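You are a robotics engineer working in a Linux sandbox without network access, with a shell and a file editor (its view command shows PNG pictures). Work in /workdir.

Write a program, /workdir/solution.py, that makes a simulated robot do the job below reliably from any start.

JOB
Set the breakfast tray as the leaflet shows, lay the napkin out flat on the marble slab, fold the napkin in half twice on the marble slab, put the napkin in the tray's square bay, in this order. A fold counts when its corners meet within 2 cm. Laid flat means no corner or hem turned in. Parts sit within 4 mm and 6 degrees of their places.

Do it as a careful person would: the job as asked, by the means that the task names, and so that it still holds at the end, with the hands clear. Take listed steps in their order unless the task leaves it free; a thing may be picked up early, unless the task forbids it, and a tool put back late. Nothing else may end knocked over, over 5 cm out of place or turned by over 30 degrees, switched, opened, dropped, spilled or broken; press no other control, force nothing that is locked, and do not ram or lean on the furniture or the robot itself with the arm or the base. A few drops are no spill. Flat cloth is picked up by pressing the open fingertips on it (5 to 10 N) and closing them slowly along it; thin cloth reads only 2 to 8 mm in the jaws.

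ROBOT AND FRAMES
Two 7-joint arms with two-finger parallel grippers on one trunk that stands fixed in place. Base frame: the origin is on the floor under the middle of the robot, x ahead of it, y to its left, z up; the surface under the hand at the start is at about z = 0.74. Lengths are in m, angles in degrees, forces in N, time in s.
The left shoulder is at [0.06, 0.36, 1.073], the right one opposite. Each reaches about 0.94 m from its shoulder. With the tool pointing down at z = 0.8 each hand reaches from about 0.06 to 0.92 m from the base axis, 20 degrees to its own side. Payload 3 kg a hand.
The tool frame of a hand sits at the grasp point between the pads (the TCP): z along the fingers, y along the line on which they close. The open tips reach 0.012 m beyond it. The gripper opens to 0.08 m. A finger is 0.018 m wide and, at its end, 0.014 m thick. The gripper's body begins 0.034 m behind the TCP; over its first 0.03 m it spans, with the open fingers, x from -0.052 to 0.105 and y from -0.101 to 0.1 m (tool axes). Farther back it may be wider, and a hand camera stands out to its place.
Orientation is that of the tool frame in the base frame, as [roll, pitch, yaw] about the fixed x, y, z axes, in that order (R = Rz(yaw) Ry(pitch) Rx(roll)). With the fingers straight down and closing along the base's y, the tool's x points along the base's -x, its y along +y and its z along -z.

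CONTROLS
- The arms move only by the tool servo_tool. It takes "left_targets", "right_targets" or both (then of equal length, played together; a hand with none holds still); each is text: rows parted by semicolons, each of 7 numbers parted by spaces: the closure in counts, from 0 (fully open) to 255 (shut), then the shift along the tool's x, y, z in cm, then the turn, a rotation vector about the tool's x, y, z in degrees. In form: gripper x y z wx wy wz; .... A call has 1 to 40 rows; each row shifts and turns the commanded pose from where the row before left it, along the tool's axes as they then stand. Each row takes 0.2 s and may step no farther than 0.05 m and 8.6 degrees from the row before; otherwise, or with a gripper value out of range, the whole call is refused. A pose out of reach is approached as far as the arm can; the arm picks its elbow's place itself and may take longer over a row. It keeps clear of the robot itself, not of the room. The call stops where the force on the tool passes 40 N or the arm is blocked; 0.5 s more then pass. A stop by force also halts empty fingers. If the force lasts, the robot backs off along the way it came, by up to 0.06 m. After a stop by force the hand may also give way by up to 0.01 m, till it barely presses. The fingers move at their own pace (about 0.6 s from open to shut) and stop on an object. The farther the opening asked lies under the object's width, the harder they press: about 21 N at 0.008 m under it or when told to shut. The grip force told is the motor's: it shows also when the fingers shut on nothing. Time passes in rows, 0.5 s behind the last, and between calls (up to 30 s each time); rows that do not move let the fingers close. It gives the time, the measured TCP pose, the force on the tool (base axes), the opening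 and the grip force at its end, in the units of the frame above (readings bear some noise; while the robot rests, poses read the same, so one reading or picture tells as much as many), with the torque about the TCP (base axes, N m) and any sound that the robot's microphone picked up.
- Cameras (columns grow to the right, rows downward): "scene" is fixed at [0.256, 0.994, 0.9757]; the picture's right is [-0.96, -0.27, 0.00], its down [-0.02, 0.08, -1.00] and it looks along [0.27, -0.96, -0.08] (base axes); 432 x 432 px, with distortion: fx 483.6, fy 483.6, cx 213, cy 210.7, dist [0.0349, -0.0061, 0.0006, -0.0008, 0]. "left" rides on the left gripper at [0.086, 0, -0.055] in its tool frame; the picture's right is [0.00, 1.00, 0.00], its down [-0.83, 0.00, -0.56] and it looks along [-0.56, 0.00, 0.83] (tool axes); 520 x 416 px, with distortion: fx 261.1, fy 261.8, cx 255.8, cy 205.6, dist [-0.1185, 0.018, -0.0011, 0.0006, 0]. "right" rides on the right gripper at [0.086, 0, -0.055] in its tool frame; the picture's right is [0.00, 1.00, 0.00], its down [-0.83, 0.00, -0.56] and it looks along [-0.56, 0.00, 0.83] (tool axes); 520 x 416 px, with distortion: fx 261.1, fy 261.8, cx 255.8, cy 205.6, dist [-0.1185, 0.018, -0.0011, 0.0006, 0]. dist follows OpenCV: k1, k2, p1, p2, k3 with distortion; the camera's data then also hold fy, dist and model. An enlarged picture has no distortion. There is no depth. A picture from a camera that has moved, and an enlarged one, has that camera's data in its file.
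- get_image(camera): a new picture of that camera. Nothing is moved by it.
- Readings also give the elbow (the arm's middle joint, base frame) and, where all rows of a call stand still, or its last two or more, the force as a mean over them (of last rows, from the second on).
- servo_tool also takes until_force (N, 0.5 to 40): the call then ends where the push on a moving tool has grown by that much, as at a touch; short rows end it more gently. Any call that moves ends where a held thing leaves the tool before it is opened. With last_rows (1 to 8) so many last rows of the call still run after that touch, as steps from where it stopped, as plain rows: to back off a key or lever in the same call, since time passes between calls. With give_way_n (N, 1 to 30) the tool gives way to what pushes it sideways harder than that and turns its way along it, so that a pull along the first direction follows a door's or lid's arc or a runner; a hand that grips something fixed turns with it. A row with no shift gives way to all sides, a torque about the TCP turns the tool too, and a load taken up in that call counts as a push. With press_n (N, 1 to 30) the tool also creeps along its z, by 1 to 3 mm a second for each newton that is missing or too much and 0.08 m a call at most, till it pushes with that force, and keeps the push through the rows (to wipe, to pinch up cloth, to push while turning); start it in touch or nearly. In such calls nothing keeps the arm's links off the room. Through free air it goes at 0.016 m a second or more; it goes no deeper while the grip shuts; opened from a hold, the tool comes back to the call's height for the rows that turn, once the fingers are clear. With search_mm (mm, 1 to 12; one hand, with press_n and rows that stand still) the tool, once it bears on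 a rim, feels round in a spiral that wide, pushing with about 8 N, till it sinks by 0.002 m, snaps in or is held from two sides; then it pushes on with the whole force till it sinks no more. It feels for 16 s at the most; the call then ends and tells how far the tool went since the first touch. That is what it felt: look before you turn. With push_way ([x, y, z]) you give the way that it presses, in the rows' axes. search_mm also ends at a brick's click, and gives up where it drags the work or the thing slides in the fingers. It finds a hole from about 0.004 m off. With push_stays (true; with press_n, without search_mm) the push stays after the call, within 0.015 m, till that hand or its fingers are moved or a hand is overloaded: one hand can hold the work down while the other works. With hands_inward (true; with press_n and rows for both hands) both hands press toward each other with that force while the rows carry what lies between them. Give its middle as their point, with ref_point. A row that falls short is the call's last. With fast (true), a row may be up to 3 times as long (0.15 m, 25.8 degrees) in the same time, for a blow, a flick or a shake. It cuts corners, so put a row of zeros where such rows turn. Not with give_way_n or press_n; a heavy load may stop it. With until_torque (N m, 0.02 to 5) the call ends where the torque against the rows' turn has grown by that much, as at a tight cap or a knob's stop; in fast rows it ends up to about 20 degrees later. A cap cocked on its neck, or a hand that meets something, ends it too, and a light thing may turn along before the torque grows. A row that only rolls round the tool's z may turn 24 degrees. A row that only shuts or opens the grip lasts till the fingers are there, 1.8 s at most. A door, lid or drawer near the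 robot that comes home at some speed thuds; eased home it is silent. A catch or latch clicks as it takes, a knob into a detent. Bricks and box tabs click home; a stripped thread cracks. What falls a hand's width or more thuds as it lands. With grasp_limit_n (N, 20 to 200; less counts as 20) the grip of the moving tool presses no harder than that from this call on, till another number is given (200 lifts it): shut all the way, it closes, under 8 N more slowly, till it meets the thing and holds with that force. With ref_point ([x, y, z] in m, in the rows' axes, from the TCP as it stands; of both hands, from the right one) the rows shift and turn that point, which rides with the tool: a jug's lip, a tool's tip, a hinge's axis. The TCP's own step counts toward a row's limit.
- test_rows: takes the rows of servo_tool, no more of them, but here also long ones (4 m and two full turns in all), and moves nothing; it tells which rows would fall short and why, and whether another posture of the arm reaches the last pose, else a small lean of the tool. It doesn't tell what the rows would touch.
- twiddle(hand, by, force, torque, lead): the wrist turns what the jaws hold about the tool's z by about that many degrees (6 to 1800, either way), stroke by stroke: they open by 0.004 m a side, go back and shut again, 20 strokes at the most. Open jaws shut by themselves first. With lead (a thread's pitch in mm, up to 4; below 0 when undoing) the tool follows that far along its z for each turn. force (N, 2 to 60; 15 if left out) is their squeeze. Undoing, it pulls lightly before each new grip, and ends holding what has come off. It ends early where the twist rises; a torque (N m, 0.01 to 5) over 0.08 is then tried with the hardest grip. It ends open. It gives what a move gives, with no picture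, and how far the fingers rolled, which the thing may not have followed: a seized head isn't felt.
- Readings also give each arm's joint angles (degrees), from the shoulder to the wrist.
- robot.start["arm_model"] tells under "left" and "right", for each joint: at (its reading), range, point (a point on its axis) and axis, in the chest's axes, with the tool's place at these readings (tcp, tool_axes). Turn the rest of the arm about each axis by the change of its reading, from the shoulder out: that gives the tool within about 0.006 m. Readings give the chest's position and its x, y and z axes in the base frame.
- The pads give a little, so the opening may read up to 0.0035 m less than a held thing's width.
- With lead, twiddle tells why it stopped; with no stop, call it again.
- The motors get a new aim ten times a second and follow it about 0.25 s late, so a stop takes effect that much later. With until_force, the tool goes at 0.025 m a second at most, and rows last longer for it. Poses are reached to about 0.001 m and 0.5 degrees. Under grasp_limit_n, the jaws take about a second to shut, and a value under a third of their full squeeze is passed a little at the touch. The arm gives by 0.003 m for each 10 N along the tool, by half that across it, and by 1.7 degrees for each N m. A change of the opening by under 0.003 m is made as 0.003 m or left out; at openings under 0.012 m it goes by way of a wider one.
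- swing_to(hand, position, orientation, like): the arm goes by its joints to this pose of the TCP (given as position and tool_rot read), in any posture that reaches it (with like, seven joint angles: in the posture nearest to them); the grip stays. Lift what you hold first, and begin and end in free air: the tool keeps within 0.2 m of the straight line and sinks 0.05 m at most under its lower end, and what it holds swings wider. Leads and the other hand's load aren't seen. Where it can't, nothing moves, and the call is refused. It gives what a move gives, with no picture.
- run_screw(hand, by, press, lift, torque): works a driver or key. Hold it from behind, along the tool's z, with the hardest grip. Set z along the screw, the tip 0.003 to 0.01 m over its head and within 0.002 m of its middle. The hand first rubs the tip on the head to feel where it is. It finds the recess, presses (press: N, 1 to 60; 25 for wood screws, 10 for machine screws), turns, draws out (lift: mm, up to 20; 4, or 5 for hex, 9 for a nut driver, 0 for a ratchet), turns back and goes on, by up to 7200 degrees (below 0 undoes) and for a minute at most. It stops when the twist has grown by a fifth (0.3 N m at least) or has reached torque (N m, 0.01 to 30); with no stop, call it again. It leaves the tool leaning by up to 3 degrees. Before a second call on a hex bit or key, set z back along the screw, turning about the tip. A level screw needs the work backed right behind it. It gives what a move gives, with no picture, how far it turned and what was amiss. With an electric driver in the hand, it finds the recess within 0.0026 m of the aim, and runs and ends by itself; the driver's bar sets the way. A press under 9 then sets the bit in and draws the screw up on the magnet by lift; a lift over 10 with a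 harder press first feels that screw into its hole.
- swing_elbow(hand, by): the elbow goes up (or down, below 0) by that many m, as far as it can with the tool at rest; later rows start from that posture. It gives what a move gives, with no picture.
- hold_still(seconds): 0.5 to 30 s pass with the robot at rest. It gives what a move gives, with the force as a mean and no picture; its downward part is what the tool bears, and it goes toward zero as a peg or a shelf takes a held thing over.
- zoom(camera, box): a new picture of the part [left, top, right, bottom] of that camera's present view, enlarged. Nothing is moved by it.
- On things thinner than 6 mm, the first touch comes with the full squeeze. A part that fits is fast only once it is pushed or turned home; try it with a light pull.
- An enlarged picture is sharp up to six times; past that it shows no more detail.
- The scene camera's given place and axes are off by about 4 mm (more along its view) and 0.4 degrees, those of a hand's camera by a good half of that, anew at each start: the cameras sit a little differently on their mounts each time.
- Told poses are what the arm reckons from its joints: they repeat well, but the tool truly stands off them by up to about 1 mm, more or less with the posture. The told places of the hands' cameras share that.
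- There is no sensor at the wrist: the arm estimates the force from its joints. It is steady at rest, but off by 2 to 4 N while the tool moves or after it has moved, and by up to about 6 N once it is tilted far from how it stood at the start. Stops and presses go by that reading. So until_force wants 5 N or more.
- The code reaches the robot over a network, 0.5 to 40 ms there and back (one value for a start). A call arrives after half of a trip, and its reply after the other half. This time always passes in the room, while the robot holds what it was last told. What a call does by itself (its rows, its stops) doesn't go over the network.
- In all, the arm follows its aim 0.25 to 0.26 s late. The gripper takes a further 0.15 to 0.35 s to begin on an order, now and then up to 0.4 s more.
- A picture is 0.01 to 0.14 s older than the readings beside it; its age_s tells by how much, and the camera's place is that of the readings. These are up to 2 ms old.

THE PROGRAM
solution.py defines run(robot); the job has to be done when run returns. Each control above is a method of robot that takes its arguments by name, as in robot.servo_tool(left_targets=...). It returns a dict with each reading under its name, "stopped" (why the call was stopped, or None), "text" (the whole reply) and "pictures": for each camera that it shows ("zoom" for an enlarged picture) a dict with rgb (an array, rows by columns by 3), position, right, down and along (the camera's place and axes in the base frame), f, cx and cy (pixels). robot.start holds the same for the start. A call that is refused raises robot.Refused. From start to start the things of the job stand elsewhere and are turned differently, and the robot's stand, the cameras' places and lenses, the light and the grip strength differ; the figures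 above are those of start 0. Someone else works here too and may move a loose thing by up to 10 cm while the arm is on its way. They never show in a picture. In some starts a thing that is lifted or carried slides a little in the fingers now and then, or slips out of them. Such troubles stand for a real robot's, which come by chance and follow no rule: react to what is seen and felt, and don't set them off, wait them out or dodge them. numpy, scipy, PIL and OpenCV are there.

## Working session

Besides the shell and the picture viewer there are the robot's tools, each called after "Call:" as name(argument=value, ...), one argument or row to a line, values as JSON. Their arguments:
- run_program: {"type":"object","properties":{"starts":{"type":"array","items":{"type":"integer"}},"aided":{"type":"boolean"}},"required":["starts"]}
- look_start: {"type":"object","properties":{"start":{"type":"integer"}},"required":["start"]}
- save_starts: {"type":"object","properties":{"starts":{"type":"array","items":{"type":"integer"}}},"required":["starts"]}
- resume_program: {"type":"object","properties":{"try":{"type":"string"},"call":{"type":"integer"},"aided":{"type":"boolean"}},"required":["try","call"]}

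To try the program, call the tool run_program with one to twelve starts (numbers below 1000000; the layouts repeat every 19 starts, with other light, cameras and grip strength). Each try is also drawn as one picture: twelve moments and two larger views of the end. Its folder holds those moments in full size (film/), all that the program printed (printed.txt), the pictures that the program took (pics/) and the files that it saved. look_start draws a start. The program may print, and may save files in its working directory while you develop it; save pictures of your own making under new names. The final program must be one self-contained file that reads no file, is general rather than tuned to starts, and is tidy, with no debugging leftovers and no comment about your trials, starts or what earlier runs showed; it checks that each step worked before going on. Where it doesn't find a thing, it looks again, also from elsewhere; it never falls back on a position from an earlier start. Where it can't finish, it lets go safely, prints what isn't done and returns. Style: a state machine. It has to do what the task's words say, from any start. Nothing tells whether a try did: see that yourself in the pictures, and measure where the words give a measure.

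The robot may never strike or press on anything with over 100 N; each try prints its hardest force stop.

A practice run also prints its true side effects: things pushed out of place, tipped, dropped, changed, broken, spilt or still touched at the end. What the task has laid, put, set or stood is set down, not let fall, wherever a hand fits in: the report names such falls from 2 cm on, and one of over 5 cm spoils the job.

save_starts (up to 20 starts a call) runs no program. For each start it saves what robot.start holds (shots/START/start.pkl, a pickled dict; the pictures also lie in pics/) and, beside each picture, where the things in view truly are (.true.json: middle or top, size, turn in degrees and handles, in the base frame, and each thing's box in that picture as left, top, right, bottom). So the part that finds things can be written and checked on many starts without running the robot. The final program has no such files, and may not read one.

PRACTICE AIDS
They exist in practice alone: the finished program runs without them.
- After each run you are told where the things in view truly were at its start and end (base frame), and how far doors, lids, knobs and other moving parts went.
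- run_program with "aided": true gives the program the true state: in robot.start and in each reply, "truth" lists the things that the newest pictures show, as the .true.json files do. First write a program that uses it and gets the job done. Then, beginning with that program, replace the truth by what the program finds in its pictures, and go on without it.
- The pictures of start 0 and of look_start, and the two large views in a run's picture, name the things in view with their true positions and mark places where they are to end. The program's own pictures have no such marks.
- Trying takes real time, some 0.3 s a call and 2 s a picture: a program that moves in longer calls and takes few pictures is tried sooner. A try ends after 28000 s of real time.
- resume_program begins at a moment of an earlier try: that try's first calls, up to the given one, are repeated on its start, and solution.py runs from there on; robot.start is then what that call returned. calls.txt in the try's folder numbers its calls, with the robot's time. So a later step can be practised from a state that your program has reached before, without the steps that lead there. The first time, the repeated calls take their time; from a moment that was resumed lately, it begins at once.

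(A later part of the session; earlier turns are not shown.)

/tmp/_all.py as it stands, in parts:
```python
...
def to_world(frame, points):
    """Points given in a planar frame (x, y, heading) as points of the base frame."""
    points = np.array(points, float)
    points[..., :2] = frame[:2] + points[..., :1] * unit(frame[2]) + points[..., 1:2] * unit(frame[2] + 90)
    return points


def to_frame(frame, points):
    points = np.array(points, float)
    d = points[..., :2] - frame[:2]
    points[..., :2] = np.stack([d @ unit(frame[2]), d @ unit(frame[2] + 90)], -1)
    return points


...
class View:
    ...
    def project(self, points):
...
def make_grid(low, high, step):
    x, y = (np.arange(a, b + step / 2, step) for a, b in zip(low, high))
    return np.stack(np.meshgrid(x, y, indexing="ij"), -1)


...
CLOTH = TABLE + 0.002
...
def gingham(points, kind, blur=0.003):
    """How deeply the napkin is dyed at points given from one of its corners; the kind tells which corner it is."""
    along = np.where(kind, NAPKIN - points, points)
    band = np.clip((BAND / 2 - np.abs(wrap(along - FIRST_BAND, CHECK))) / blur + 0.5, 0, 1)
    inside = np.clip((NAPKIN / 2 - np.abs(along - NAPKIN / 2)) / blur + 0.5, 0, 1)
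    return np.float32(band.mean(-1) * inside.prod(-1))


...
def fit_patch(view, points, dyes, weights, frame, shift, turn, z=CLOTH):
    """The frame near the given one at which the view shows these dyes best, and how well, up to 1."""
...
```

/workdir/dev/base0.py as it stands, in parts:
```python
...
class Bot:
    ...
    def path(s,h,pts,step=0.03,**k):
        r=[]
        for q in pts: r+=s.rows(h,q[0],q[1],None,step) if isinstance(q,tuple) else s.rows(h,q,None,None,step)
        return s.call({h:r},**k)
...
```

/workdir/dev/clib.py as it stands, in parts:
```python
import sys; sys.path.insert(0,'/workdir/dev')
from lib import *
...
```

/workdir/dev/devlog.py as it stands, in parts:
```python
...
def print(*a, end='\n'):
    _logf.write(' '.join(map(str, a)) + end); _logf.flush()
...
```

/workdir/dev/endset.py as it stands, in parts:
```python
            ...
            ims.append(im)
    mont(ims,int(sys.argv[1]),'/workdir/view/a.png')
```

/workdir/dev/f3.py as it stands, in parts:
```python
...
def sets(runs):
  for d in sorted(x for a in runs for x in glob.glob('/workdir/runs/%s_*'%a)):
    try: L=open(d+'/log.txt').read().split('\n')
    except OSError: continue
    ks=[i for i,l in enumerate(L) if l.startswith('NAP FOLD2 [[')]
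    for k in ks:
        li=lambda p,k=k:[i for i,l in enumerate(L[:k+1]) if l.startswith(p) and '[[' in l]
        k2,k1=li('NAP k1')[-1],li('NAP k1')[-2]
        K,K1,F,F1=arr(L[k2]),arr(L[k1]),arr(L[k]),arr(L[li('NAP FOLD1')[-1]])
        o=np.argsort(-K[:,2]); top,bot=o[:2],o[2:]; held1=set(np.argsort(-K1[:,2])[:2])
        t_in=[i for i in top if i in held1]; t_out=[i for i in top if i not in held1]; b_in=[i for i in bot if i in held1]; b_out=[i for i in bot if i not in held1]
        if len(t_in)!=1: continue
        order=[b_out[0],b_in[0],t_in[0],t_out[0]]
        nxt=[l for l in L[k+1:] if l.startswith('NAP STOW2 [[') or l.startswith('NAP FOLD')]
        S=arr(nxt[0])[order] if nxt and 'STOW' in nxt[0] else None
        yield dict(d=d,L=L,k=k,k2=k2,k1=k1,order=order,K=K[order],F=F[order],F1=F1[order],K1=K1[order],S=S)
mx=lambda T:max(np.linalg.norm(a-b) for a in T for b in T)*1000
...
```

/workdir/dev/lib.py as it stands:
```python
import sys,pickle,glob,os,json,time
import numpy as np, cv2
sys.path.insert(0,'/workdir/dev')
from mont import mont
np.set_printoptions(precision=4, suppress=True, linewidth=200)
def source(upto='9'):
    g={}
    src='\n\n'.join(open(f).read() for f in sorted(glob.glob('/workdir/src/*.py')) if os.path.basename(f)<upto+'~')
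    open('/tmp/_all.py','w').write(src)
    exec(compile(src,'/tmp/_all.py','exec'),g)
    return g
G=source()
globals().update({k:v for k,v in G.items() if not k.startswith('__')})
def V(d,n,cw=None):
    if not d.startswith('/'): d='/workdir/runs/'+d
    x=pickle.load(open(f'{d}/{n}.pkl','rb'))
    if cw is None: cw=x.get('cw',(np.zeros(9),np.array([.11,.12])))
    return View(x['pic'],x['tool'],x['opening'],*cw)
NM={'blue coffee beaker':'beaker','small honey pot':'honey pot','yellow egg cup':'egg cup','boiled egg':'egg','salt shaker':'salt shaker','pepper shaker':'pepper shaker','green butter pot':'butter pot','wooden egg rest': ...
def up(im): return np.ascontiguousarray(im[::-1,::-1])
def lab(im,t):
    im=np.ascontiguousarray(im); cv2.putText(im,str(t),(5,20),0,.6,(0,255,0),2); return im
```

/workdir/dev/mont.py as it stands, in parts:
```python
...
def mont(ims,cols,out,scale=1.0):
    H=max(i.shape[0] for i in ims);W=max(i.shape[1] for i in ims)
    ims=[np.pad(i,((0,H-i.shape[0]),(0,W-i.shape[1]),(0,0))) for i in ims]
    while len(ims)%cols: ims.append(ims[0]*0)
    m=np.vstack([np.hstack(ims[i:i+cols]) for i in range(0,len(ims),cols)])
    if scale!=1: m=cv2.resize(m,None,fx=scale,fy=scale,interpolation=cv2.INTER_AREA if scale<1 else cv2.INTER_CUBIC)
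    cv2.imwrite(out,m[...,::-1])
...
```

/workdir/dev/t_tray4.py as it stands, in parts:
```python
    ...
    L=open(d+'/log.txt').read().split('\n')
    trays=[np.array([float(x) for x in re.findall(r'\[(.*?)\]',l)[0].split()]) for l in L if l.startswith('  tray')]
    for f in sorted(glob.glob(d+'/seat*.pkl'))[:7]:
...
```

```bash
cd /workdir; cat > dev/v3.py <<'E'
import sys; sys.path.insert(0,'/workdir/dev')
from clib import *
from f3 import sets
import re
want=sys.argv[1:]
ims=[]
for e in sets(sorted(set(w[:3] for w in want))):
    if e['d'][-12:].replace('_start',':') not in want: continue
    L=e['L']
    def nextv(k): return [l.split()[0] for l in L[k:] if re.match(r'  v\d+ *$',l)][0]
    kf1=[i for i,l in enumerate(L[:e['k']]) if l.startswith('NAP FOLD1')][-1]
    shut=[os.path.basename(f)[:-4] for f in sorted(glob.glob(e['d']+'/v*_shut.pkl'))]
    for k,T,idx in ((kf1,e['F1'],[2,3]),(e['k'],e['F'],[0,1,2,3])):
        v=V(e['d'],nextv(k)+'_survey'); px=v.project(T); c=px[idx].mean(0); r=45
        im=cv2.warpAffine(np.ascontiguousarray(v.rgb),np.array([[4,0,4*(r-c[0])],[0,4,4*(r-c[1])]],float),(8*r,8*r),flags=cv2.INTER_CUBIC)
        for i in idx: cv2.circle(im,tuple(int(x) for x in (px[i]-c+r)*4),3,[(0,0,255),(0,255,255),(0,255,0),(255,255,0)][i],-1)
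        ims.append(lab(im,e['d'][-12:]+' z'+','.join('%.0f'%((T[i,2]-.74)*1000) for i in idx)))
mont(ims,4,'/workdir/view/a.png')
E
python3 dev/v3.py 058:203 059:303 059:304 057:207 059:309 057:208
```

```text
(no output)
```

View /workdir/view/a.png

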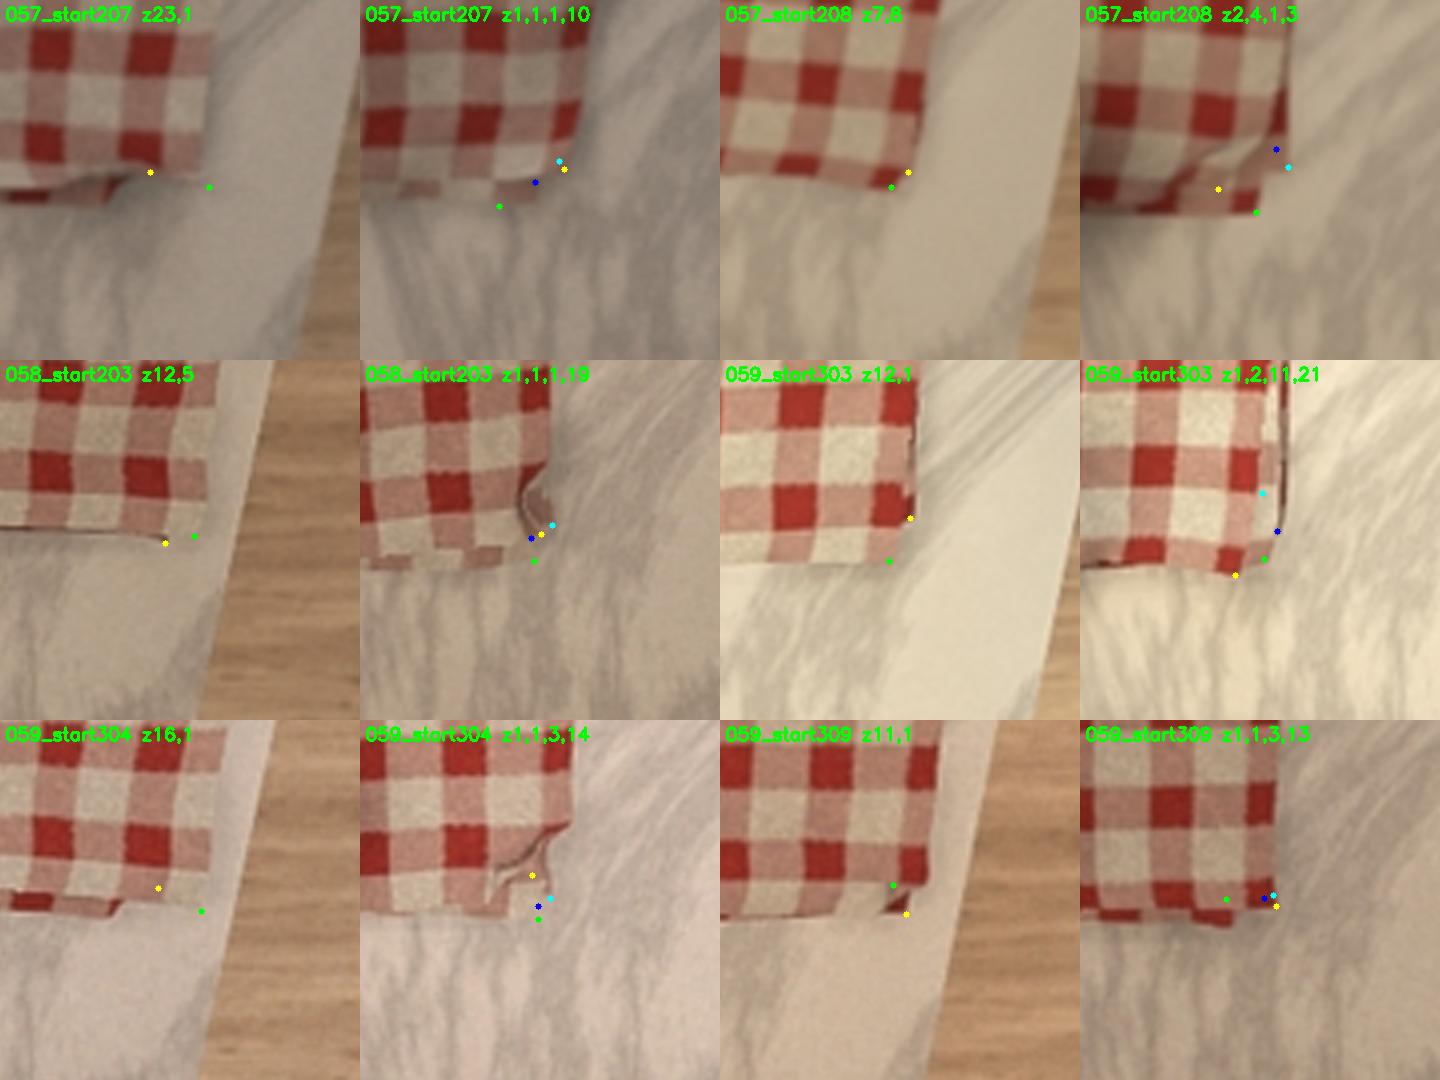

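```bash
cd /workdir; python3 - <<'E'
import glob,re
for d in sorted(glob.glob('runs/05[789]_*')):
    L=open(d+'/log.txt').read().split('\n')
    P=[(l.split()[1],re.search(r'z \[(.*)\]',l)[1].replace('.','')) for l in L if l.startswith('PAIRS') and not l.startswith('PAIRS stow')]
    i=[k for k,p in enumerate(P) if p[0]=='FOLD1']
    if not i: continue
    print(d[-12:],' | '.join(a[:4]+' '+b for a,b in P[max(i[0]-4,0):i[0]+3]))
E
```

```text
057_start190 iron  8 14  1  7 | iron  7 13  1  7 | SMOO  7 13  1  7 | OFFE   7  13 -13   3 | FOLD  5  8 10  9 | OFFE -11   8  10  -5 | OFFE -4  8  9  2
057_start192 iron 1 6 4 1 | iron 1 5 5 1 | SMOO 1 5 5 1 | OFFE -4  5  4 -5 | FOLD 13  4  4  4 | OFFE -10 -16   5   5 | OFFE -10 -17   5   5
057_start195 iron  2  1  1 14 | iron  2  1  1 13 | SMOO  2  1  1 13 | OFFE  2 -9 -7 13 | FOLD  2  5 12  8 | OFFE -21 -12  11   8 | OFFE -19 -12  11   8
057_start196 iron  1  1 11  9 | iron 1 1 9 9 | SMOO 1 1 9 9 | OFFE -4 -7 10  9 | FOLD  8 10  8  6 | OFFE -12   9   7 -12 | OFFE -8  9  7 -9
057_start198 SPRE  2  1 14 14 | SMOO  2  1 10 14 | OFFE -1 -6 11 14 | FOLD 10 14  9  8 | OFFE -2 12  8  1 | OFFE  2 13  8  3
057_start201 TURN 1 1 7 7 | SPRE 11  1  4  1 | SMOO 8 1 4 1 | OFFE  8  0 -3  1 | FOLD 4 5 8 2 | OFFE   4   4 -26 -30 | OFFE   4   4 -21 -25
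057_start202 HANG  1 -1  1  9 | MIDD 1 1 1 9 | SMOO 1 1 1 9 | OFFE -7 -8  1  9 | FOLD 7 2 1 7 | OFFE -5  2  1 -4 | OFFE 1 2 1 2
057_start203 TURN  1  0 13  7 | SPRE 9 1 1 3 | SMOO 6 1 1 3 | OFFE   5 -11 -14   3 | FOLD  2  4 13  5 | SPRE 7 9 1 2 | SPRE 1 8 9 3
057_start205 iron 2 1 1 6 | iron 1 1 1 5 | SMOO 1 1 1 5 | OFFE   1  -6 -14   5 | FOLD  1  1 11  1 | OFFE -8 -4 10  1 | OFFE -6 -3 10  1
057_start206 SPRE 4 1 9 5 | SMOO 4 1 6 5 | OFFE -4 -9  6  5 | FOLD 9 2 1 1 | OFFE -4  2  1 -9 | OFFE -2  2  1 -7
057_start207 SPRE 1 1 1 3 | SPRE 1 1 1 1 | SMOO 1 1 1 1 | OFFE   1 -13 -12   7 | FOLD  1  4 23  1 | OFFE  1  4 12 -2 | FOLD  1  1  1 10
057_start208 HANG -39 -54  18  15 | MIDD  7  1 18 15 | SMOO  7  1 14 13 | OFFE  1 -3 14 13 | FOLD 7 9 7 8 | OFFE -10   8   5 -14 | OFFE -6  8  5 -9
058_start190 HANG   6 -27 -24   5 | MIDD 12  1  1  5 | SMOO 8 1 1 2 | OFFE  8 -6 -5  6 | FOLD  4  7 14  1 | OFFE  4  6 12  0 | OFFE 4 5 6 0
058_start191 SPRE  1  1 12  6 | MIDD  1  1 12  6 | SMOO  1  1 10  4 | OFFE -2 -8 10  4 | FOLD 2 8 7 1 | OFFE -1  8  7 -3 | OFFE -2  7  7 -4
058_start194 SPRE  1  1 20  7 | SMOO  1  1 21  6 | OFFE -12  -4  20   6 | FOLD 15  8 10  1 | OFFE 14 10 10  1 | OFFE 11 10 10 -1
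058_start195 SMOO  2  1  1 12 | OFFE  -4 -11   4  12 | MIDD  2  2  1 13 | OFFE  -6 -14   4  13 | FOLD  8 15  1  8 | OFFE  7 13  1  7 | OFFE  6 13  1  6
058_start196 SPRE  1  1 23 11 | SMOO  1  1 12 11 | OFFE  -6 -13  10  11 | FOLD  8 10  9  5 | OFFE 7 8 9 5 | FREE 5 8 9 4
058_start200 SPRE  3  1 25 12 | SMOO  3  1 15 12 | OFFE -4 -8 14 12 | FOLD 10  9  7  7 | OFFE 9 8 7 6 | OFFE 6 8 7 4
058_start201 OFFE -1  1  6  7 | HANG 1 6 7 8 | SMOO 1 2 5 8 | OFFE -2  1  5  6 | FOLD 12  1  5  7 | OFFE 10  1  4  6 | MIDD 7 1 4 7
058_start203 SMOO 1 2 1 5 | SPRE 7 3 1 6 | SMOO 5 3 1 5 | OFFE  4 -1 -9  5 | FOLD  3  2 12  5 | OFFE  3  2 10  5 | OFFE 3 2 8 4
058_start205 HANG  1 -1  1  7 | MIDD 2 1 1 7 | SMOO 2 1 1 1 | OFFE -8 -9  1  1 | FOLD 12  2  1  1 | OFFE 11  2  1  0 | OFFE  5  2  1 -1
058_start207 FREE  1 18  1  1 | SPRE 9 1 1 6 | SMOO 9 1 1 8 | OFFE -5 -7  1  8 | FOLD 8 1 1 2 | OFFE 9 1 1 3 | OFFE 7 1 1 1
058_start208 SPRE 19 28 29 20 | SPRE  3  1 11 12 | SMOO  3  1 10 14 | OFFE  3  1 -1 10 | FOLD 1 1 1 2 | OFFE 1 1 1 2 | HANG 2 1 1 1
059_start300 HANG 1 0 1 6 | MIDD 1 1 1 6 | SMOO 1 1 1 4 | OFFE -5 -6  1  5 | FOLD 10  3  1  2 | OFFE 10  2  1  2 | OFFE 6 2 1 0
059_start301 SPRE  4  1 13  5 | SMOO  4  1 11  6 | OFFE  -4 -10  11   6 | FOLD  9 11 10  2 | OFFE  9 10 10  2 | FOLD 6 4 4 9
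059_start302 SMOO 1 1 1 1 | SPRE 3 6 9 5 | SMOO 3 6 3 5 | OFFE -1  6  3  4 | FOLD  9  5  1 10 | OFFE  9  4 -2  6 | OFFE  9  4 -8  0
059_start303 HANG   1 -53 -50  11 | MIDD  1  1 13 11 | SMOO  1  1 13  7 | OFFE   1 -12  -1   7 | FOLD  1 12  4  6 | OFFE -3 13  4  5 | OFFE -3 12  4  6
059_start304 HANG   4 -54 -36   6 | MIDD 4 1 1 5 | SMOO 4 1 1 1 | OFFE  4 -5 -9  5 | FOLD  2  4 16  1 | OFFE  2  4 14  0 | FOLD  1  1  3 14
059_start305 SPRE  1  1 11  5 | SMOO 1 1 9 6 | OFFE -2 -8  9  6 | FOLD 11  9  7  3 | OFFE 11  9  7  2 | FOLD  7  7  6 12
059_start306 MIDD  9  1  8 17 | SMOO 9 1 6 7 | OFFE 6 1 6 7 | OFFE  0 -8  6  7 | FOLD 1 5 3 1 | OFFE 1 5 3 1 | MIDD 2 4 3 2
059_start308 SPRE  1  1 20  5 | SMOO  1  1 19  6 | OFFE -5 -6 20  6 | OFFE -12  -5  20   6 | FOLD 14  6 10  2 | OFFE 14  7  9  1 | OFFE 12  6  8 -1
059_start309 HANG 8 1 3 1 | MIDD 8 1 2 1 | SMOO 4 1 2 1 | OFFE   5   1 -14 -10 | FOLD  1  1  4 11 | OFFE  1  1  4 10 | OFFE -3  1  4  9
059_start310 SPRE  1  1 12 12 | SMOO 1 1 9 9 | OFFE -8 -8  9  9 | FOLD 7 7 6 7 | OFFE 6 7 6 7 | FOLD 5 4 4 6
059_start311 SMOO  2  1  1 11 | SPRE  6  8 13  1 | SMOO  2 17 13  1 | OFFE  2 18 -6 -9 | FOLD  1  9  5 12 | OFFE  1  9  5 11 | FREE  0 10  5 11
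```

```bash
cd /workdir; cat dev/x_iron.py | head -60; ls runs | awk -F_ '{print $1}' | uniq -c | tail -45 | tr '\n' ' '; ls -la --time-style=full-iso runs/05[6789]_start*/calls.txt | awk '{print $7,$9}' | sort | cut -c1-8,19- | tr '\n' ' '
```

```text
def run(robot):
    cell, n = harness(robot); a, room = cell.arms, cell.room
    hand = 'left'; cell.park('right')
    def report(tag):
        a.move(hand, at_height(a.aim[hand], TOUCH + .06), step=.02)
        r = robot.zoom(camera=hand, box=[130, 104, 390, 312]); cv2.imwrite(f's{next(_SEQ):02d}_{tag}.png', r['pictures']['zoom']['rgb'][::-1, ::-1, ::-1])
        T = truth(robot, hand); print('NAP', tag, T[2:].tolist(), 'hems', norm(T[:, :2] - np.roll(T, 1, 0)[:, :2])); return T
    def down(p):
        a.move(hand, at_height(p, TOUCH + .06), at_height(p, TOUCH + .02), settle=1)
        a.move(hand, at_height(p, TOUCH - 0.008), step=0.004, until_force=5)
    a.set_opening(hand, 0)
    cell.travel(hand, pose(room.on_slab(.1, .16), TOUCH + .06, 0, -15))
    T = report('before')
    if room.slab[0] > .6:
        for k, (back, wait) in enumerate(((.018, .5), (.008, .5), (.018, 6))):
            down(pose(T[3, :2] - back, 0, 0, -15)); robot.hold_still(seconds=wait); T = report(f'pat{k}')
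        a.set_opening(hand, 0); down(pose(T[3, :2] - .03, 0, 0, -15))
        z = a.aim[hand][2]; a.move(hand, at_height(a.aim[hand], z + .0025)); a.move(hand, shifted(a.aim[hand], .02, .04), step=.006); T = report('skim')
    else:
        for k, (bx, by) in enumerate(((.012, .025), (.03, .025))):
            a.set_opening(hand, 0); down(pose(T[3, :2] - [bx, by], 0, 0, -15))
            a.grip(hand, 0, .02, .04, .06, .06, press_n=4); a.aim[hand] = a.measured(hand); T = report(f'part{k}')
        a.set_opening(hand, 0); down(pose(T[3, :2] - .012, 0, 0, -15)); robot.hold_still(seconds=.5); T = report('pat')
    cell.park('left'); n.corners(n.overview('right')); snap(robot, 'end')
      6 015       2 016       1 017       1 018       1 019       1 020       1 021       1 022       1 023       1 024       1 025       1 026       1 027       1 028       1 029       1 030       1 031       1 032       1 033       1 034       1 035       1 036       1 037       1 038       1 039       1 040       1 041      12 042      12 043       1 044       1 045       7 046       1 047       1 048      12 049      10 050       4 051      12 052      12 053      12 054      12 055      12 056      12 057      12 058      12 059 00:00:00 runs/056_start190/calls.txt 00:00:00 runs/056_start194/calls.txt 00:00:00 runs/056_start195/calls.txt 00:00:00 runs/056_start196/calls.txt 00:00:00 runs/056_start197/calls.txt 00:00:00 runs/056_start198/calls.txt 00:00:00 runs/056_start201/calls.txt 00:00:00 runs/056_start202/calls.txt 00:00:00 runs/056_start203/calls.txt 00:00:00 runs/056_start204/calls.txt 00:00:00 runs/056_start206/calls.txt 00:00:00 runs/056_start208/calls.txt 00:00:00 runs/057_start190/calls.txt 00:00:00 runs/057_start192/calls.txt 00:00:00 runs/057_start195/calls.txt 00:00:00 runs/057_start196/calls.txt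 00:00:00 runs/057_start198/calls.txt 00:00:00 runs/057_start201/calls.txt 00:00:00 runs/057_start202/calls.txt 00:00:00 runs/057_start203/calls.txt 00:00:00 runs/057_start205/calls.txt 00:00:00 runs/057_start206/calls.txt 00:00:00 runs/057_start207/calls.txt 00:00:00 runs/057_start208/calls.txt 00:00:00 runs/058_start190/calls.txt 00:00:00 runs/058_start191/calls.txt 00:00:00 runs/058_start192/calls.txt 00:00:00 runs/058_start194/calls.txt 00:00:00 runs/058_start195/calls.txt 00:00:00 runs/058_start196/calls.txt 00:00:00 runs/058_start200/calls.txt 00:00:00 runs/058_start201/calls.txt 00:00:00 runs/058_start203/calls.txt 00:00:00 runs/058_start205/calls.txt 00:00:00 runs/058_start207/calls.txt 00:00:00 runs/058_start208/calls.txt 00:00:00 runs/059_start300/calls.txt 00:00:00 runs/059_start301/calls.txt 00:00:00 runs/059_start302/calls.txt 00:00:00 runs/059_start303/calls.txt 00:00:00 runs/059_start304/calls.txt 00:00:00 runs/059_start305/calls.txt 00:00:00 runs/059_start306/calls.txt 00:00:00 runs/059_start307/calls.txt 00:00:00 runs/059_start308/calls.txt 00:00:00 runs/059_start309/calls.txt 00:00:00 runs/059_start310/calls.txt 00:00:00 runs/059_start311/calls.txt 
```

```bash
cd /workdir; grep -n -A45 "== OFFER" runs/059_start305/log.txt | sed -n '/FOLD1/,$p' | cut -c1-200 | head -75
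```

```text
208-NAP FOLD1 [[0.633, 0.132, 0.751], [0.623, -0.188, 0.749], [0.626, -0.177, 0.747], [0.627, 0.135, 0.743]] 0.51 0.752
209-PAIRS FOLD1 10/7 12/11 309/309 312/312 320/320 323/323 z [11.  9.  7.  3.]
210-== READ_NAPKIN 583.8
211-  v24
212-  sheet (array([ -0.046 ,   0.0362, -92.088 ]), array([0.3329, 0.1647]), np.float64(0.935))
213-  tips [np.float32(0.91), np.float32(0.95)]
214-  even 0.9
--
218:== OFFER 595.2
219-  end [0.0423 0.1983] [-0.1188  0.2066]
220-  slide None [ 0.5151 -0.0152  0.7538 48.1     0.1489 -0.1336]
221-NAP OFFER1 [[0.361, 0.066, 0.751], [0.68, 0.063, 0.749], [0.672, 0.065, 0.747], [0.359, 0.061, 0.742]] 0.5 0.751
222-PAIRS OFFER1 8/8 10/5 311/311 313/313 319/319 321/321 z [11.  9.  7.  2.]
223-== READ_NAPKIN 611.1
224-  elbow right [-2.7, 14.1, 35.4, 97.4, -2.7, 79.7, 33.3] 615.5 -> [-2.7, 14.1, 35.4, 97.4, -2.7, 79.7, 33.3] 616.3 [-0.2  1.1 -1.1 -0.1  0.   0.2]
225-  v27
226-  sheet (array([-0.0675,  0.0475,  0.    ]), array([0.309, 0.162]), np.float64(0.95))
227-  follow [-5.28    5.28   -1.1499] 0.96
228-  end [-0.2407  0.1309] [-0.2439 -0.0304]
229-== FOLD 616.3
230-  SWING right [  0.4242  -0.1751   0.87    90.2452  -5.1086 -30.0428] [10.5, 0.0, 12.6, 155.4, -96.2, 16.0, 25.6]
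231-  SWING left [  0.4243   0.1439   0.8697 -90.0587   1.7504 -30.1926] [30.9, 2.1, -4.7, 152.8, -97.0, 14.3, 30.0]
232-  joints -30 [15.2, 21.5, 20.4, 143.5, -125.1, 22.3, 65.0] [34.3, 22.0, 5.2, 139.7, -120.0, 18.0, 66.0] None
233-NAP under [[0.372, 0.062, 0.767], [0.68, 0.063, 0.749], [0.672, 0.065, 0.747], [0.365, 0.058, 0.76]] 0.49 0.769
234-NAP shut [[0.362, 0.062, 0.762], [0.677, 0.06, 0.749], [0.669, 0.062, 0.747], [0.362, 0.058, 0.762]] 0.5 0.764
235-  intool left 0.0024 [11.3  0.1 -0.3] [ 7.3 -0.   0.1]
236-  intool right 0.0024
237-  v30
238-  v31
239-  carry (array([  0.3993,   0.051 ,   0.9007, -89.7658]), 0.0024) (array([ 0.4003, -0.0809,  0.8993, 89.6998]), 0.0024) 
240-  taut 0.06485594594473132 0.07005016059938764 0.1613420012929635 -0.004811536476548125 [-0.4 -3.1  0.2] [ 1.2  1.5 -1.3]
241-NAP taut [[0.401, 0.066, 0.9], [0.633, 0.061, 0.749], [0.626, 0.063, 0.747], [0.4, 0.063, 0.9]] 0.37 0.902
242-  intool left 0.0024 [10.7  1.  -0.2] [ 7.7 -0.  -0. ]
243-  intool right 0.0024
244-  carry (array([  0.4867,   0.0532,   0.8773, -89.9937]), 0.0024) (array([ 0.4826, -0.0839,  0.8776, 90.1904]), 0.0024) 
245-  carry (array([  0.5412,   0.0537,   0.8271, -89.8852]), 0.0024) (array([ 0.5383, -0.0834,  0.8278, 90.0766]), 0.0024) 
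246-NAP k1 [[0.542, 0.065, 0.826], [0.633, 0.061, 0.749], [0.626, 0.063, 0.747], [0.541, 0.062, 0.826]] 0.28 0.831
247-  v34 99 0.83 (0.636 0.060 -186)
248-  v35 99 0.80 (0.634 -0.093 93)
249-  carry (array([  0.593 ,   0.043 ,   0.7898, -90.6   ]), 0.0024) (array([ 0.5889, -0.0931,  0.7909, 89.9157]), 0.0024) 
250-  carry (array([  0.6192,   0.0432,   0.7646, -90.495 ]), 0.0024) (array([ 0.6146, -0.0936,  0.7654, 89.9105]), 0.0024) 
251-NAP end [[0.62, 0.054, 0.763], [0.635, 0.062, 0.745], [0.628, 0.064, 0.744], [0.619, 0.051, 0.764]] 0.26 0.768
252-  intool left 0.0024 [10.9  0.7  0.5] [20.8 15.6 17.6] [22.8  8.6 18.4] [ 7.8 -0.3 -0.2]
253-  intool right 0.0024
254-  v37 99 0.84 (0.640 0.065 -179)
255-  v38 99 0.87 (0.637 -0.104 87)
256-  drawn [4, 3]
257-NAP FOLD2 [[0.638, 0.055, 0.747], [0.635, 0.062, 0.747], [0.628, 0.064, 0.746], [0.637, 0.051, 0.752]] 0.26 0.759
258-PAIRS FOLD2 6/4 7/7 8/8 12/11 13/13 17/16 z [ 7.  7.  6. 12.]
259-== READ_NAPKIN 648.6
260-  elbow right [1.0, 13.4, 31.0, 97.4, -1.6, 79.8, 32.3] 660.6 -> [1.0, 13.4, 31.0, 97.5, -1.6, 79.8, 32.3] 661.4 [-0.2 -0.5 -1.1  0.  -0.1  0.3]
261-  v40
262-  sheet (array([-0.0338,  0.0392,  0.    ]), array([0.1635, 0.1695]), np.float64(0.937))
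263-  even 0.9
--
266:== OFFER 661.4
267-  end [-0.1113  0.1229] [-0.1136 -0.0462]
268-  slide None [ 0.4281 -0.0154  0.7546  0.4001  0.1007 -0.0993]
269-NAP OFFER2 [[0.505, 0.063, 0.747], [0.502, 0.07, 0.747], [0.495, 0.072, 0.745], [0.504, 0.059, 0.751]] 0.26 0.76
270-PAIRS OFFER2 6/4 8/7 8/8 12/11 14/13 17/16 z [ 7.  7.  5. 11.]
271-== READ_NAPKIN 674.1
272-  elbow right [2.8, 13.3, 29.0, 97.3, -1.1, 79.7, 31.9] 678.3 -> [2.8, 13.3, 29.0, 97.3, -1.1, 79.7, 31.9] 679.1 [ 0.8 -0.8 -1.6 -0.1 -0.1  0.2]
273-  v43
274-  sheet (array([-0.1545,  0.0475,  0.    ]), array([0.135, 0.168]), np.float64(0.957))
275-  follow [-3.      0.72   -0.7086] 0.92
276-  end [-0.244   0.1303] [-0.246  -0.0389]
277-== STOW 679.1
278-  tray [ 0.5881 -0.4057 -0.0511] 0.76 1.0
279-  SWING right [  0.4239  -0.1753   0.8698  90.0902  -5.7167 -30.2123] [8.6, -0.1, 14.9, 155.5, -95.4, 16.7, 25.1]
280-  joints -30 [21.0, 24.6, 23.6, 137.8, -99.5, 28.7, 45.2] None
281-NAP under [[0.505, 0.063, 0.747], [0.502, 0.07, 0.747], [0.495, 0.072, 0.745], [0.504, 0.059, 0.751]] 0.24 0.774
282-NAP shut [[0.505, 0.063, 0.747], [0.502, 0.07, 0.747], [0.495, 0.072, 0.745], [0.503, 0.059, 0.751]] 0.24 0.774
283-  intool left 0.0259
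284-  intool right 0.007
285-  v46
```

```bash
cd /workdir; cat > dev/f4.py <<'E'
import sys; sys.path.insert(0,'/workdir/dev')
from clib import *
from f3 import sets,mx
import re
G['print']=lambda *a,**k:None
nums=lambda s:[float(x) for x in re.findall(r'-?\d+\.?\d*(?:e-?\d+)?',s)]
def face(v,frame,kind,span,z,shift=.014,turn=6,lo=(.012,.012)):
    pts=make_grid(lo,span,.004).reshape(-1,2)
    return fit_patch(v,pts,gingham(pts,kind,.004),np.ones(len(pts)),frame,shift,turn,z)
def info(e):
    L=e['L']; k2=e['k2']
    fl=[l for l in L[:e['k1']] if l.startswith('  flat')][-1]
    hem,side=map(int,fl.split()[1])
    kf=[i for i,l in enumerate(L[:k2]) if l.startswith('== FOLD')][-1]
    sv=[l.split()[0] for l in L[:kf] if re.match(r'  v\d+ *$',l)][-1]
    O=np.array(eval(re.search(r'\[\[.*\]\]',[l for l in L[:kf] if l.startswith('NAP OFFER1')][-1])[0]))[e['order']]
    S=np.array(nums([l for l in L if l.startswith('slab')][-1])[:3])
    ends=np.array(nums([l for l in L[:kf] if l.startswith('  end')][-1])).reshape(2,2)
    k1v=[l for l in L[k2:] if re.match(r'  v\d+ 99',l)][:2]
    car=np.array(nums([l for l in L[k2:e['k']] if l.startswith('  carry')][-1]))
    taut=nums([l for l in L[kf:k2] if l.startswith('  taut')][-1])
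    e.update(hem=hem,side=side,sv=V(e['d'],sv+'_survey'),O=O,ends=to_world(S,ends),kv=[V(e['d'],l.split()[0]+'_k1') for l in k1v],
        est=[np.array(nums(l.split('(')[1])) for l in k1v],hand=car[:2],rhand=car[5:7],taut=taut,slab=S,kf=kf)
    return e
f=lambda v:'(%s)'%' '.join('%3.0f'%(x*1000) for x in v[:2])
if __name__=='__main__':
  R=[]
  for e in sets(sys.argv[1:]):
    if mx(e['F'])>60: continue
    info(e); hem,side=e['hem'],e['side']; F=e['F']
    near,s1=face(e['sv'],np.array([*e['ends'][0],-90]),(side,hem),(.15,.12),CLOTH+.002,lo=(.03,.012))
    far,s2=face(e['kv'][0],np.array([*e['est'][0][:2],180]),(1-hem,side),(.085,.11),CLOTH+.002)
    cen=(F[2:].mean(0)-F[:2].mean(0))[:2]
    dn=near[:2]-e['ends'][0]; df=far[:2]-e['est'][0][:2]
    corr=df-dn*[-1,1]
    print(e['d'][-12:],'near',f(near[:2]-e['O'][2,:2]),'out',f(e['ends'][0]-e['O'][2,:2]),'%.2f'%s1,'far',f(far[:2]-e['K'][1,:2]),'out',f(e['est'][0][:2]-e['K'][1,:2]),'%.2f'%s2,'cen',f(cen),'corr',f(corr),'new',f(cen+corr),'z',np.round((e['K'][:2,2]-.74)*1000))
    R.append([cen,corr,dn*[-1,1],df,mx(F)/1000+0*cen]); 
  R=np.array(R)*1000
  for nm,x in (('old',R[:,0]),('new',R[:,0]+R[:,1]),('half',R[:,0]+R[:,1]/2),('far only',R[:,0]+R[:,3]),('near only',R[:,0]-R[:,2])): print(nm,x.mean(0).round(1),x.std(0).round(1))
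E
python3 dev/f4.py 056 057 058 059
```

```text
056_start194 near ( -1  -2) out (-11   2) 0.88 far ( -0  -0) out (  3  -5) 0.60 cen (  6 -17) corr (  6   9) new ( 12  -8) z [14. 10.]
056_start195 near ( -2   4) out (  1   8) 0.83 far (  2   0) out (  1   3) 0.70 cen (  5  -6) corr ( -2   2) new (  3  -4) z [2. 6.]
056_start197 near ( -1   1) out ( -9   2) 0.88 far ( -1  -1) out ( -1   0) 0.58 cen ( -5  -5) corr (  8   1) new (  3  -4) z [1. 3.]
056_start198 near (  0  -2) out (-10  -1) 0.87 far ( -1   1) out (  2   2) 0.49 cen ( -4   1) corr (  8  -1) new (  4  -0) z [7. 7.]
056_start202 near ( -8  -1) out (-11   1) 0.91 far ( -5  10) out ( -6  15) 0.25 cen ( -3   4) corr (  3  -3) new (  0   1) z [9. 7.]
056_start204 near ( -0  -2) out ( -4   3) 0.89 far ( -1  -2) out (  0   0) 0.66 cen ( -4   2) corr (  3   3) new ( -1   5) z [4. 4.]
056_start206 near ( -3   0) out (-10   1) 0.89 far ( -3  -0) out ( -2   1) 0.68 cen ( -3   0) corr (  6  -1) new (  3  -1) z [1. 2.]
056_start208 near ( -5   2) out (-11  -1) 0.86 far (  1  22) out (  2  22) 0.50 cen (  5   0) corr (  5  -3) new (  9  -3) z [12. 18.]
057_start190 near ( -3  -1) out ( -2   2) 0.92 far (  1  -2) out (  5   0) 0.62 cen ( -1   4) corr ( -5   2) new ( -7   6) z [8. 9.]
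057_start198 near ( -1  -4) out ( -8   1) 0.86 far ( -3   1) out (  6  -1) 0.64 cen (  3   2) corr ( -2   7) new (  1   9) z [ 8. 13.]
057_start202 near ( -2  -1) out ( -3   6) 0.85 far ( -3   0) out ( -3   0) 0.58 cen ( -2   3) corr (  1   7) new ( -0  10) z [1. 2.]
057_start205 near ( -2  -3) out ( -5  -7) 0.88 far ( -3  -2) out (  3  -2) 0.81 cen ( -4   6) corr ( -2  -4) new ( -6   2) z [ 1. 10.]
057_start206 near ( -1   0) out ( -7   6) 0.91 far ( -2  -1) out ( -3   2) 0.65 cen ( -2  -4) corr (  7   3) new (  6  -1) z [1. 2.]
057_start207 near (  7  12) out ( -3   7) 0.76 far (  5  -4) out (  8  -5) 0.59 cen (  5  -6) corr (  7  -4) new ( 11 -10) z [1. 4.]
057_start208 near ( -2   1) out ( -7   2) 0.79 far ( -4   3) out (  1   0) 0.61 cen ( 16 -14) corr (  0   4) new ( 16 -10) z [5. 8.]
058_start190 near (  3  -3) out (  1  -1) 0.91 far (  2  -3) out (  8  -3) 0.65 cen ( -4   5) corr ( -4   3) new ( -8   7) z [5. 5.]
058_start191 near ( -1  -2) out ( -7   0) 0.85 far ( -0  -2) out (  3  -2) 0.61 cen (  4  -4) corr (  3   2) new (  7  -1) z [7. 8.]
058_start194 near ( -1  -0) out (-10   1) 0.91 far ( -1   0) out (  1  -3) 0.63 cen (  7 -14) corr (  6   5) new ( 13  -9) z [10. 10.]
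058_start195 near (  2  -1) out ( -1   2) 0.92 far (  1  -2) out (  6  -6) 0.63 cen (  3 -12) corr ( -2   6) new (  1  -6) z [ 1. 13.]
058_start196 near ( -6  -5) out (-15  -4) 0.88 far ( -1   1) out (  0   3) 0.67 cen ( -4   3) corr (  8  -1) new (  4   2) z [8. 7.]
058_start200 near ( -1  -2) out ( -5   9) 0.91 far ( -2   1) out (  3  -3) 0.64 cen (  4  -7) corr ( -2  15) new (  2   8) z [7. 8.]
058_start203 near (  3   1) out ( -3 -14) 0.89 far ( -1  -3) out (  7  -5) 0.74 cen (  3  -4) corr ( -2 -13) new (  1 -16) z [3. 2.]
058_start205 near (  2  -0) out ( -6  -0) 0.84 far ( -1  -2) out ( -4   4) 0.56 cen ( -4  -4) corr ( 12  -6) new (  8 -10) z [1. 2.]
058_start207 near ( -0   1) out ( -6   4) 0.87 far ( -3  -1) out ( -2  -1) 0.72 cen (  1  -8) corr (  5   3) new (  6  -5) z [1. 1.]
059_start300 near ( -0  -5) out ( -3  -2) 0.84 far ( -3  -1) out ( -2  -1) 0.58 cen ( -2   0) corr (  2   3) new ( -0   3) z [1. 2.]
059_start301 near ( -1  -2) out (-12  -3) 0.89 far ( -1   0) out (  2   0) 0.66 cen ( -2  -1) corr (  8  -1) new (  6  -1) z [9. 9.]
059_start302 near (  2  -1) out (  3   0) 0.88 far ( -1   1) out (  8   1) 0.71 cen ( 17  -6) corr (-10   2) new (  7  -4) z [4. 9.]
059_start303 near ( -3  -0) out (-10  -2) 0.90 far ( 18   5) out ( 19   5) 0.25 cen ( 15  -8) corr (  6  -1) new ( 21  -9) z [5. 4.]
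059_start304 near (  1   1) out ( -6   5) 0.89 far (  4  -3) out (  8  -3) 0.71 cen ( -4  -6) corr (  3   5) new ( -1  -1) z [2. 3.]
059_start305 near ( -1   0) out (-10   5) 0.88 far ( -2   0) out (  3  -1) 0.63 cen (  6 -10) corr (  4   6) new ( 10  -4) z [7. 9.]
059_start306 near ( -0  -1) out ( -2   1) 0.81 far ( -1  -0) out (  1   4) 0.51 cen ( -0   5) corr ( -0  -3) new ( -1   2) z [2. 4.]
059_start308 near (  1  -0) out (-12   2) 0.91 far ( -3   3) out (  0  -1) 0.63 cen (  1 -13) corr ( 10   6) new ( 10  -7) z [9. 7.]
059_start309 near (-10  13) out (-17  13) 0.84 far (  0  -2) out (  0  -3) 0.52 cen (  0  -8) corr (  8   1) new (  8  -7) z [1. 4.]
059_start310 near ( -2  -4) out ( -7  -0) 0.91 far ( -3   2) out (  3  -1) 0.69 cen ( -2   3) corr ( -1   6) new ( -3   9) z [6. 7.]
059_start311 near ( -1  -4) out ( -7  -1) 0.88 far (  3  -3) out ( 14 -13) 0.63 cen (  8  -6) corr ( -5  14) new (  2   8) z [10.  5.]
old [ 1.6 -3.6] [5.7 6.1]
new [ 4.2 -1.5] [6.3 6.5]
half [ 2.9 -2.5] [5.5 5.7]
far only [-1.5 -3.2] [5.4 5.2]
near only [ 7.2 -1.9] [6.4 7.2]
```

```bash
cd /workdir; cat > dev/f5.py <<'E'
from f4 import *
R=[];rows=[]
for e in sets(sys.argv[1:]):
    if mx(e['F'])>60: continue
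    info(e); hem,side=e['hem'],e['side']; F=e['F']; L=e['L']
    near,s1=face(e['sv'],np.array([*e['ends'][0],-90]),(side,hem),(.15,.12),CLOTH+.002,lo=(.03,.012))
    far,s2=face(e['kv'][0],np.array([*e['est'][0][:2],180]),(1-hem,side),(.085,.11),CLOTH+.002)
    S=e['slab']; n=to_frame(S,near[:2]); en=to_frame(S,e['ends'][0])
    lat=n[1]-(en[1]-.022); dep=(-.225-.017)-n[0]
    pred=e['hand']+[.017+dep,lat-.003]
    it=[nums(x) for x in re.findall(r'\[(.*?)\]',[l for l in L[e['kf']:e['k2']] if l.startswith('  intool left')][-1])]
    w=nums([l for l in L[e['kf']:e['k2']] if l.startswith('  intool left')][-1])[0]
    r=[F[0,:2]-far[:2],F[1,:2]-far[:2],F[2,:2]-pred,F[3,:2]-pred,e['O'][2,:2]-near[:2],e['O'][3,:2]-near[:2],pred-far[:2]]
    R.append(r)
    print(e['d'][-12:].replace('_start',' '),'b',f(r[0]),f(r[1]),'t',f(r[2]),f(r[3]),'before',f(r[4]),f(r[5]),np.round((e['O'][2:,2]-.74)*1000).astype(int),'aim',f(r[6]),'out %2.0f w %.1f'%((e['taut'][1]-e['taut'][0])*1000,w*1000),*['%d,%d'%(a[0],a[2]) for a in it],'max %.0f'%mx(F))
R=np.array(R); print('mean',*map(f,R.mean(0))); print('sd  ',*map(f,R.std(0)))
E
cd dev; python3 f5.py 056 057 058 059
```

```text
056 194 b (  2   8) (  7   2) t ( 24  -6) ( 16  -9) before (  1   2) (  4  -2) [11 -1] aim (-10  -5) out  5 w 2.2 12,-5 10,1 max 23
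056 195 b (  1   7) (  3   3) t (  6  -1) (  6  -0) before (  2  -4) (  1   0) [14  9] aim (  1   0) out  5 w 2.4 9,-2 13,-3 max 12
056 197 b (  9   2) (  9  -0) t ( 16  -1) ( 10  -4) before (  1  -1) ( -1  -7) [6 2] aim ( -9  -2) out  3 w 2.4 17,0 13,2 max 11
056 198 b ( 12   0) (  9   1) t ( 22  -1) ( 11   1) before ( -0   2) (  7   2) [7 5] aim (-10   2) out  4 w 2.2 17,-2 20,6 max 11
056 202 b (  5   2) ( 11  -1) t (  8   1) ( 10   0) before (  8   1) (  1  -2) [9 4] aim ( -4   4) out  4 w 2.3 14,-1 19,1 max 9
056 204 b (  8  -4) (  5   2) t ( 10   3) (  3   2) before (  0   2) (  3   1) [3 2] aim ( -4  -2) out  5 w 2.2 15,-6 16,0 max 10
056 206 b ( 10  -5) (  8   0) t ( 16  -2) ( 10  -7) before (  3  -0) (  3  -7) [7 0] aim ( -7   2) out  5 w 2.3 15,0 11,3 max 10
056 208 b (  2  -3) (  5  -2) t ( 15  -9) ( 15 -10) before (  5  -2) (  1  -3) [9 3] aim ( -7   7) out  7 w 2.2 10,-5 11,-4 max 8
057 190 b (  5  -1) (  3   2) t ( -0   3) ( -5   4) before (  3   1) (  2   0) [ 4 -2] aim (  5   1) out  5 w 2.4 17,0 18,-2 max 8
057 198 b (  9  -6) (  6   2) t ( 15   2) (  1   7) before (  1   4) ( 10   9) [2 3] aim (  2  -5) out  5 w 2.2 12,-7 20,3 max 15
057 202 b (  3  -1) (  7   1) t (  6   6) (  3   7) before (  2   1) (  3   2) [1 2] aim ( -1  -4) out  6 w 2.3 14,-5 17,-4 max 5
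057 205 b ( 15 -12) ( 11   5) t ( 12  -1) ( -0  -2) before (  2   3) (  9   0) [-3 -6] aim (  3   4) out  6 w 2.4 16,-1 15,-10 max 20
057 206 b (  7  -4) (  6   1) t ( 15  -5) (  9  -8) before (  1  -0) (  5  -5) [-2 -7] aim ( -7   0) out  7 w 2.3 3,-11 2,-7 max 11
057 207 b ( 11  -7) (  3   1) t ( 25 -26) (  8  -6) before ( -7 -12) (  3  -5) [12 -2] aim ( -5   7) out  7 w 2.8 -1,-13 22,-3 max 28
057 208 b ( -2  -4) (  4   0) t ( 21  -8) ( 12 -22) before (  2  -1) ( -2  -9) [-7 -9] aim ( -0  -1) out  6 w 2.9 6,-19 -6,-6 max 24
058 190 b (  7  -6) (  5   3) t (  5   5) ( -7   5) before ( -3   3) (  0  -4) [2 1] aim (  3  -2) out  4 w 2.4 21,-1 23,8 max 17
058 191 b (  6   3) (  4   3) t ( 14  -0) (  9  -1) before (  1   2) (  3   2) [-2 -4] aim ( -2  -0) out  5 w 2.2 14,-5 17,0 max 8
058 194 b ( -3   7) (  4   3) t ( 18  -7) ( 12 -11) before (  1   0) (  3  -4) [11 -1] aim ( -7  -1) out  6 w 2.4 10,-6 7,-1 max 21
058 195 b (  7   3) (  5   3) t ( 12  -5) (  4  -1) before ( -2   1) (  2   4) [6 6] aim (  0  -6) out  4 w 2.1 11,-4 16,2 max 18
058 196 b (  8   2) (  6   1) t ( 14   2) (  8   2) before (  6   5) ( 11   3) [7 5] aim ( -8   1) out  4 w 2.0 17,-6 20,0 max 8
058 200 b (  7  -4) (  5   2) t ( 14   5) (  6   5) before (  1   2) (  5  -2) [6 4] aim (  1 -13) out  5 w 2.2 11,-5 13,3 max 13
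058 203 b ( 11  -1) (  6   6) t ( 17 -12) ( -0 -16) before ( -3  -1) (  3   4) [8 4] aim (  3  13) out  5 w 2.3 18,-5 22,3 max 25
058 205 b (  7   5) (  7   5) t ( 20  -4) (  8  -6) before ( -2   0) (  5  -2) [ 5 -1] aim (-11   6) out  4 w 2.0 12,-4 13,5 max 13
058 207 b (  2   4) (  5   2) t ( 10  -3) (  9  -5) before (  0  -1) ( -1  -3) [7 1] aim ( -6  -1) out  5 w 2.4 11,-3 11,-3 max 13
059 300 b (  3   0) (  2   4) t (  7   3) ( -4   3) before (  0   5) (  6   7) [ 3 -2] aim ( -1  -1) out  5 w 2.2 15,-7 19,0 max 13
059 301 b (  9   1) (  5   3) t ( 19   1) (  9  -0) before (  1   2) (  7   1) [9 2] aim ( -8   1) out  4 w 2.1 17,-4 19,4 max 10
059 302 b ( -2   7) (  3   1) t (  6  -2) (  7  -2) before ( -2   1) ( -3   0) [ 0 -8] aim ( 11  -0) out  6 w 2.6 12,-5 13,-5 max 23
059 303 b (  6   4) ( -8  -3) t ( 17  -3) ( 19 -15) before (  3   0) ( -5 -11) [12 -3] aim ( -4   1) out  4 w 2.2 4,-4 16,-4 max 32
059 304 b (  4   1) (  1   5) t ( 11   5) ( -9  -2) before ( -1  -1) ( 10  -2) [14  0] aim ( -2  -4) out  4 w 2.2 17,0 12,15 max 24
059 305 b ( -3   3) (  4   1) t ( 12  -2) ( 11  -6) before (  1  -0) ( -1  -5) [11  2] aim ( -5  -4) out  5 w 2.4 10,0 7,0 max 17
059 306 b ( 11  -1) (  9   0) t ( 12  -1) (  5   1) before (  0   1) (  3   5) [-2 -2] aim (  0   4) out  6 w 2.3 13,-7 17,-3 max 9
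059 308 b (  4   5) (  7   0) t ( 20  -4) ( 10  -8) before ( -1   0) (  3  -3) [12 -1] aim (-10  -5) out  4 w 2.4 14,-2 13,5 max 19
059 309 b (  1   2) ( -0   5) t (  8 -14) (  7   1) before ( 10 -13) ( -0   3) [ 9 -3] aim ( -7   2) out  7 w 2.5 21,0 6,7 max 18
059 310 b ( 19  -6) ( 15  -1) t ( 18   0) ( 10   4) before (  2   4) (  6   7) [6 7] aim (  1  -3) out  6 w 2.2 15,-1 21,4 max 11
059 311 b (  7  -7) ( -4   6) t (  8   7) ( -2   6) before (  1   4) (  7   5) [ 9 -3] aim (  6 -13) out  5 w 2.2 20,0 17,-9 max 22
mean (  6  -0) (  5   2) ( 14  -2) (  6  -3) (  1   0) (  3  -1) ( -3  -0)
sd   (  5   5) (  4   2) (  6   6) (  6   7) (  3   4) (  4   5) (  5   5)
```

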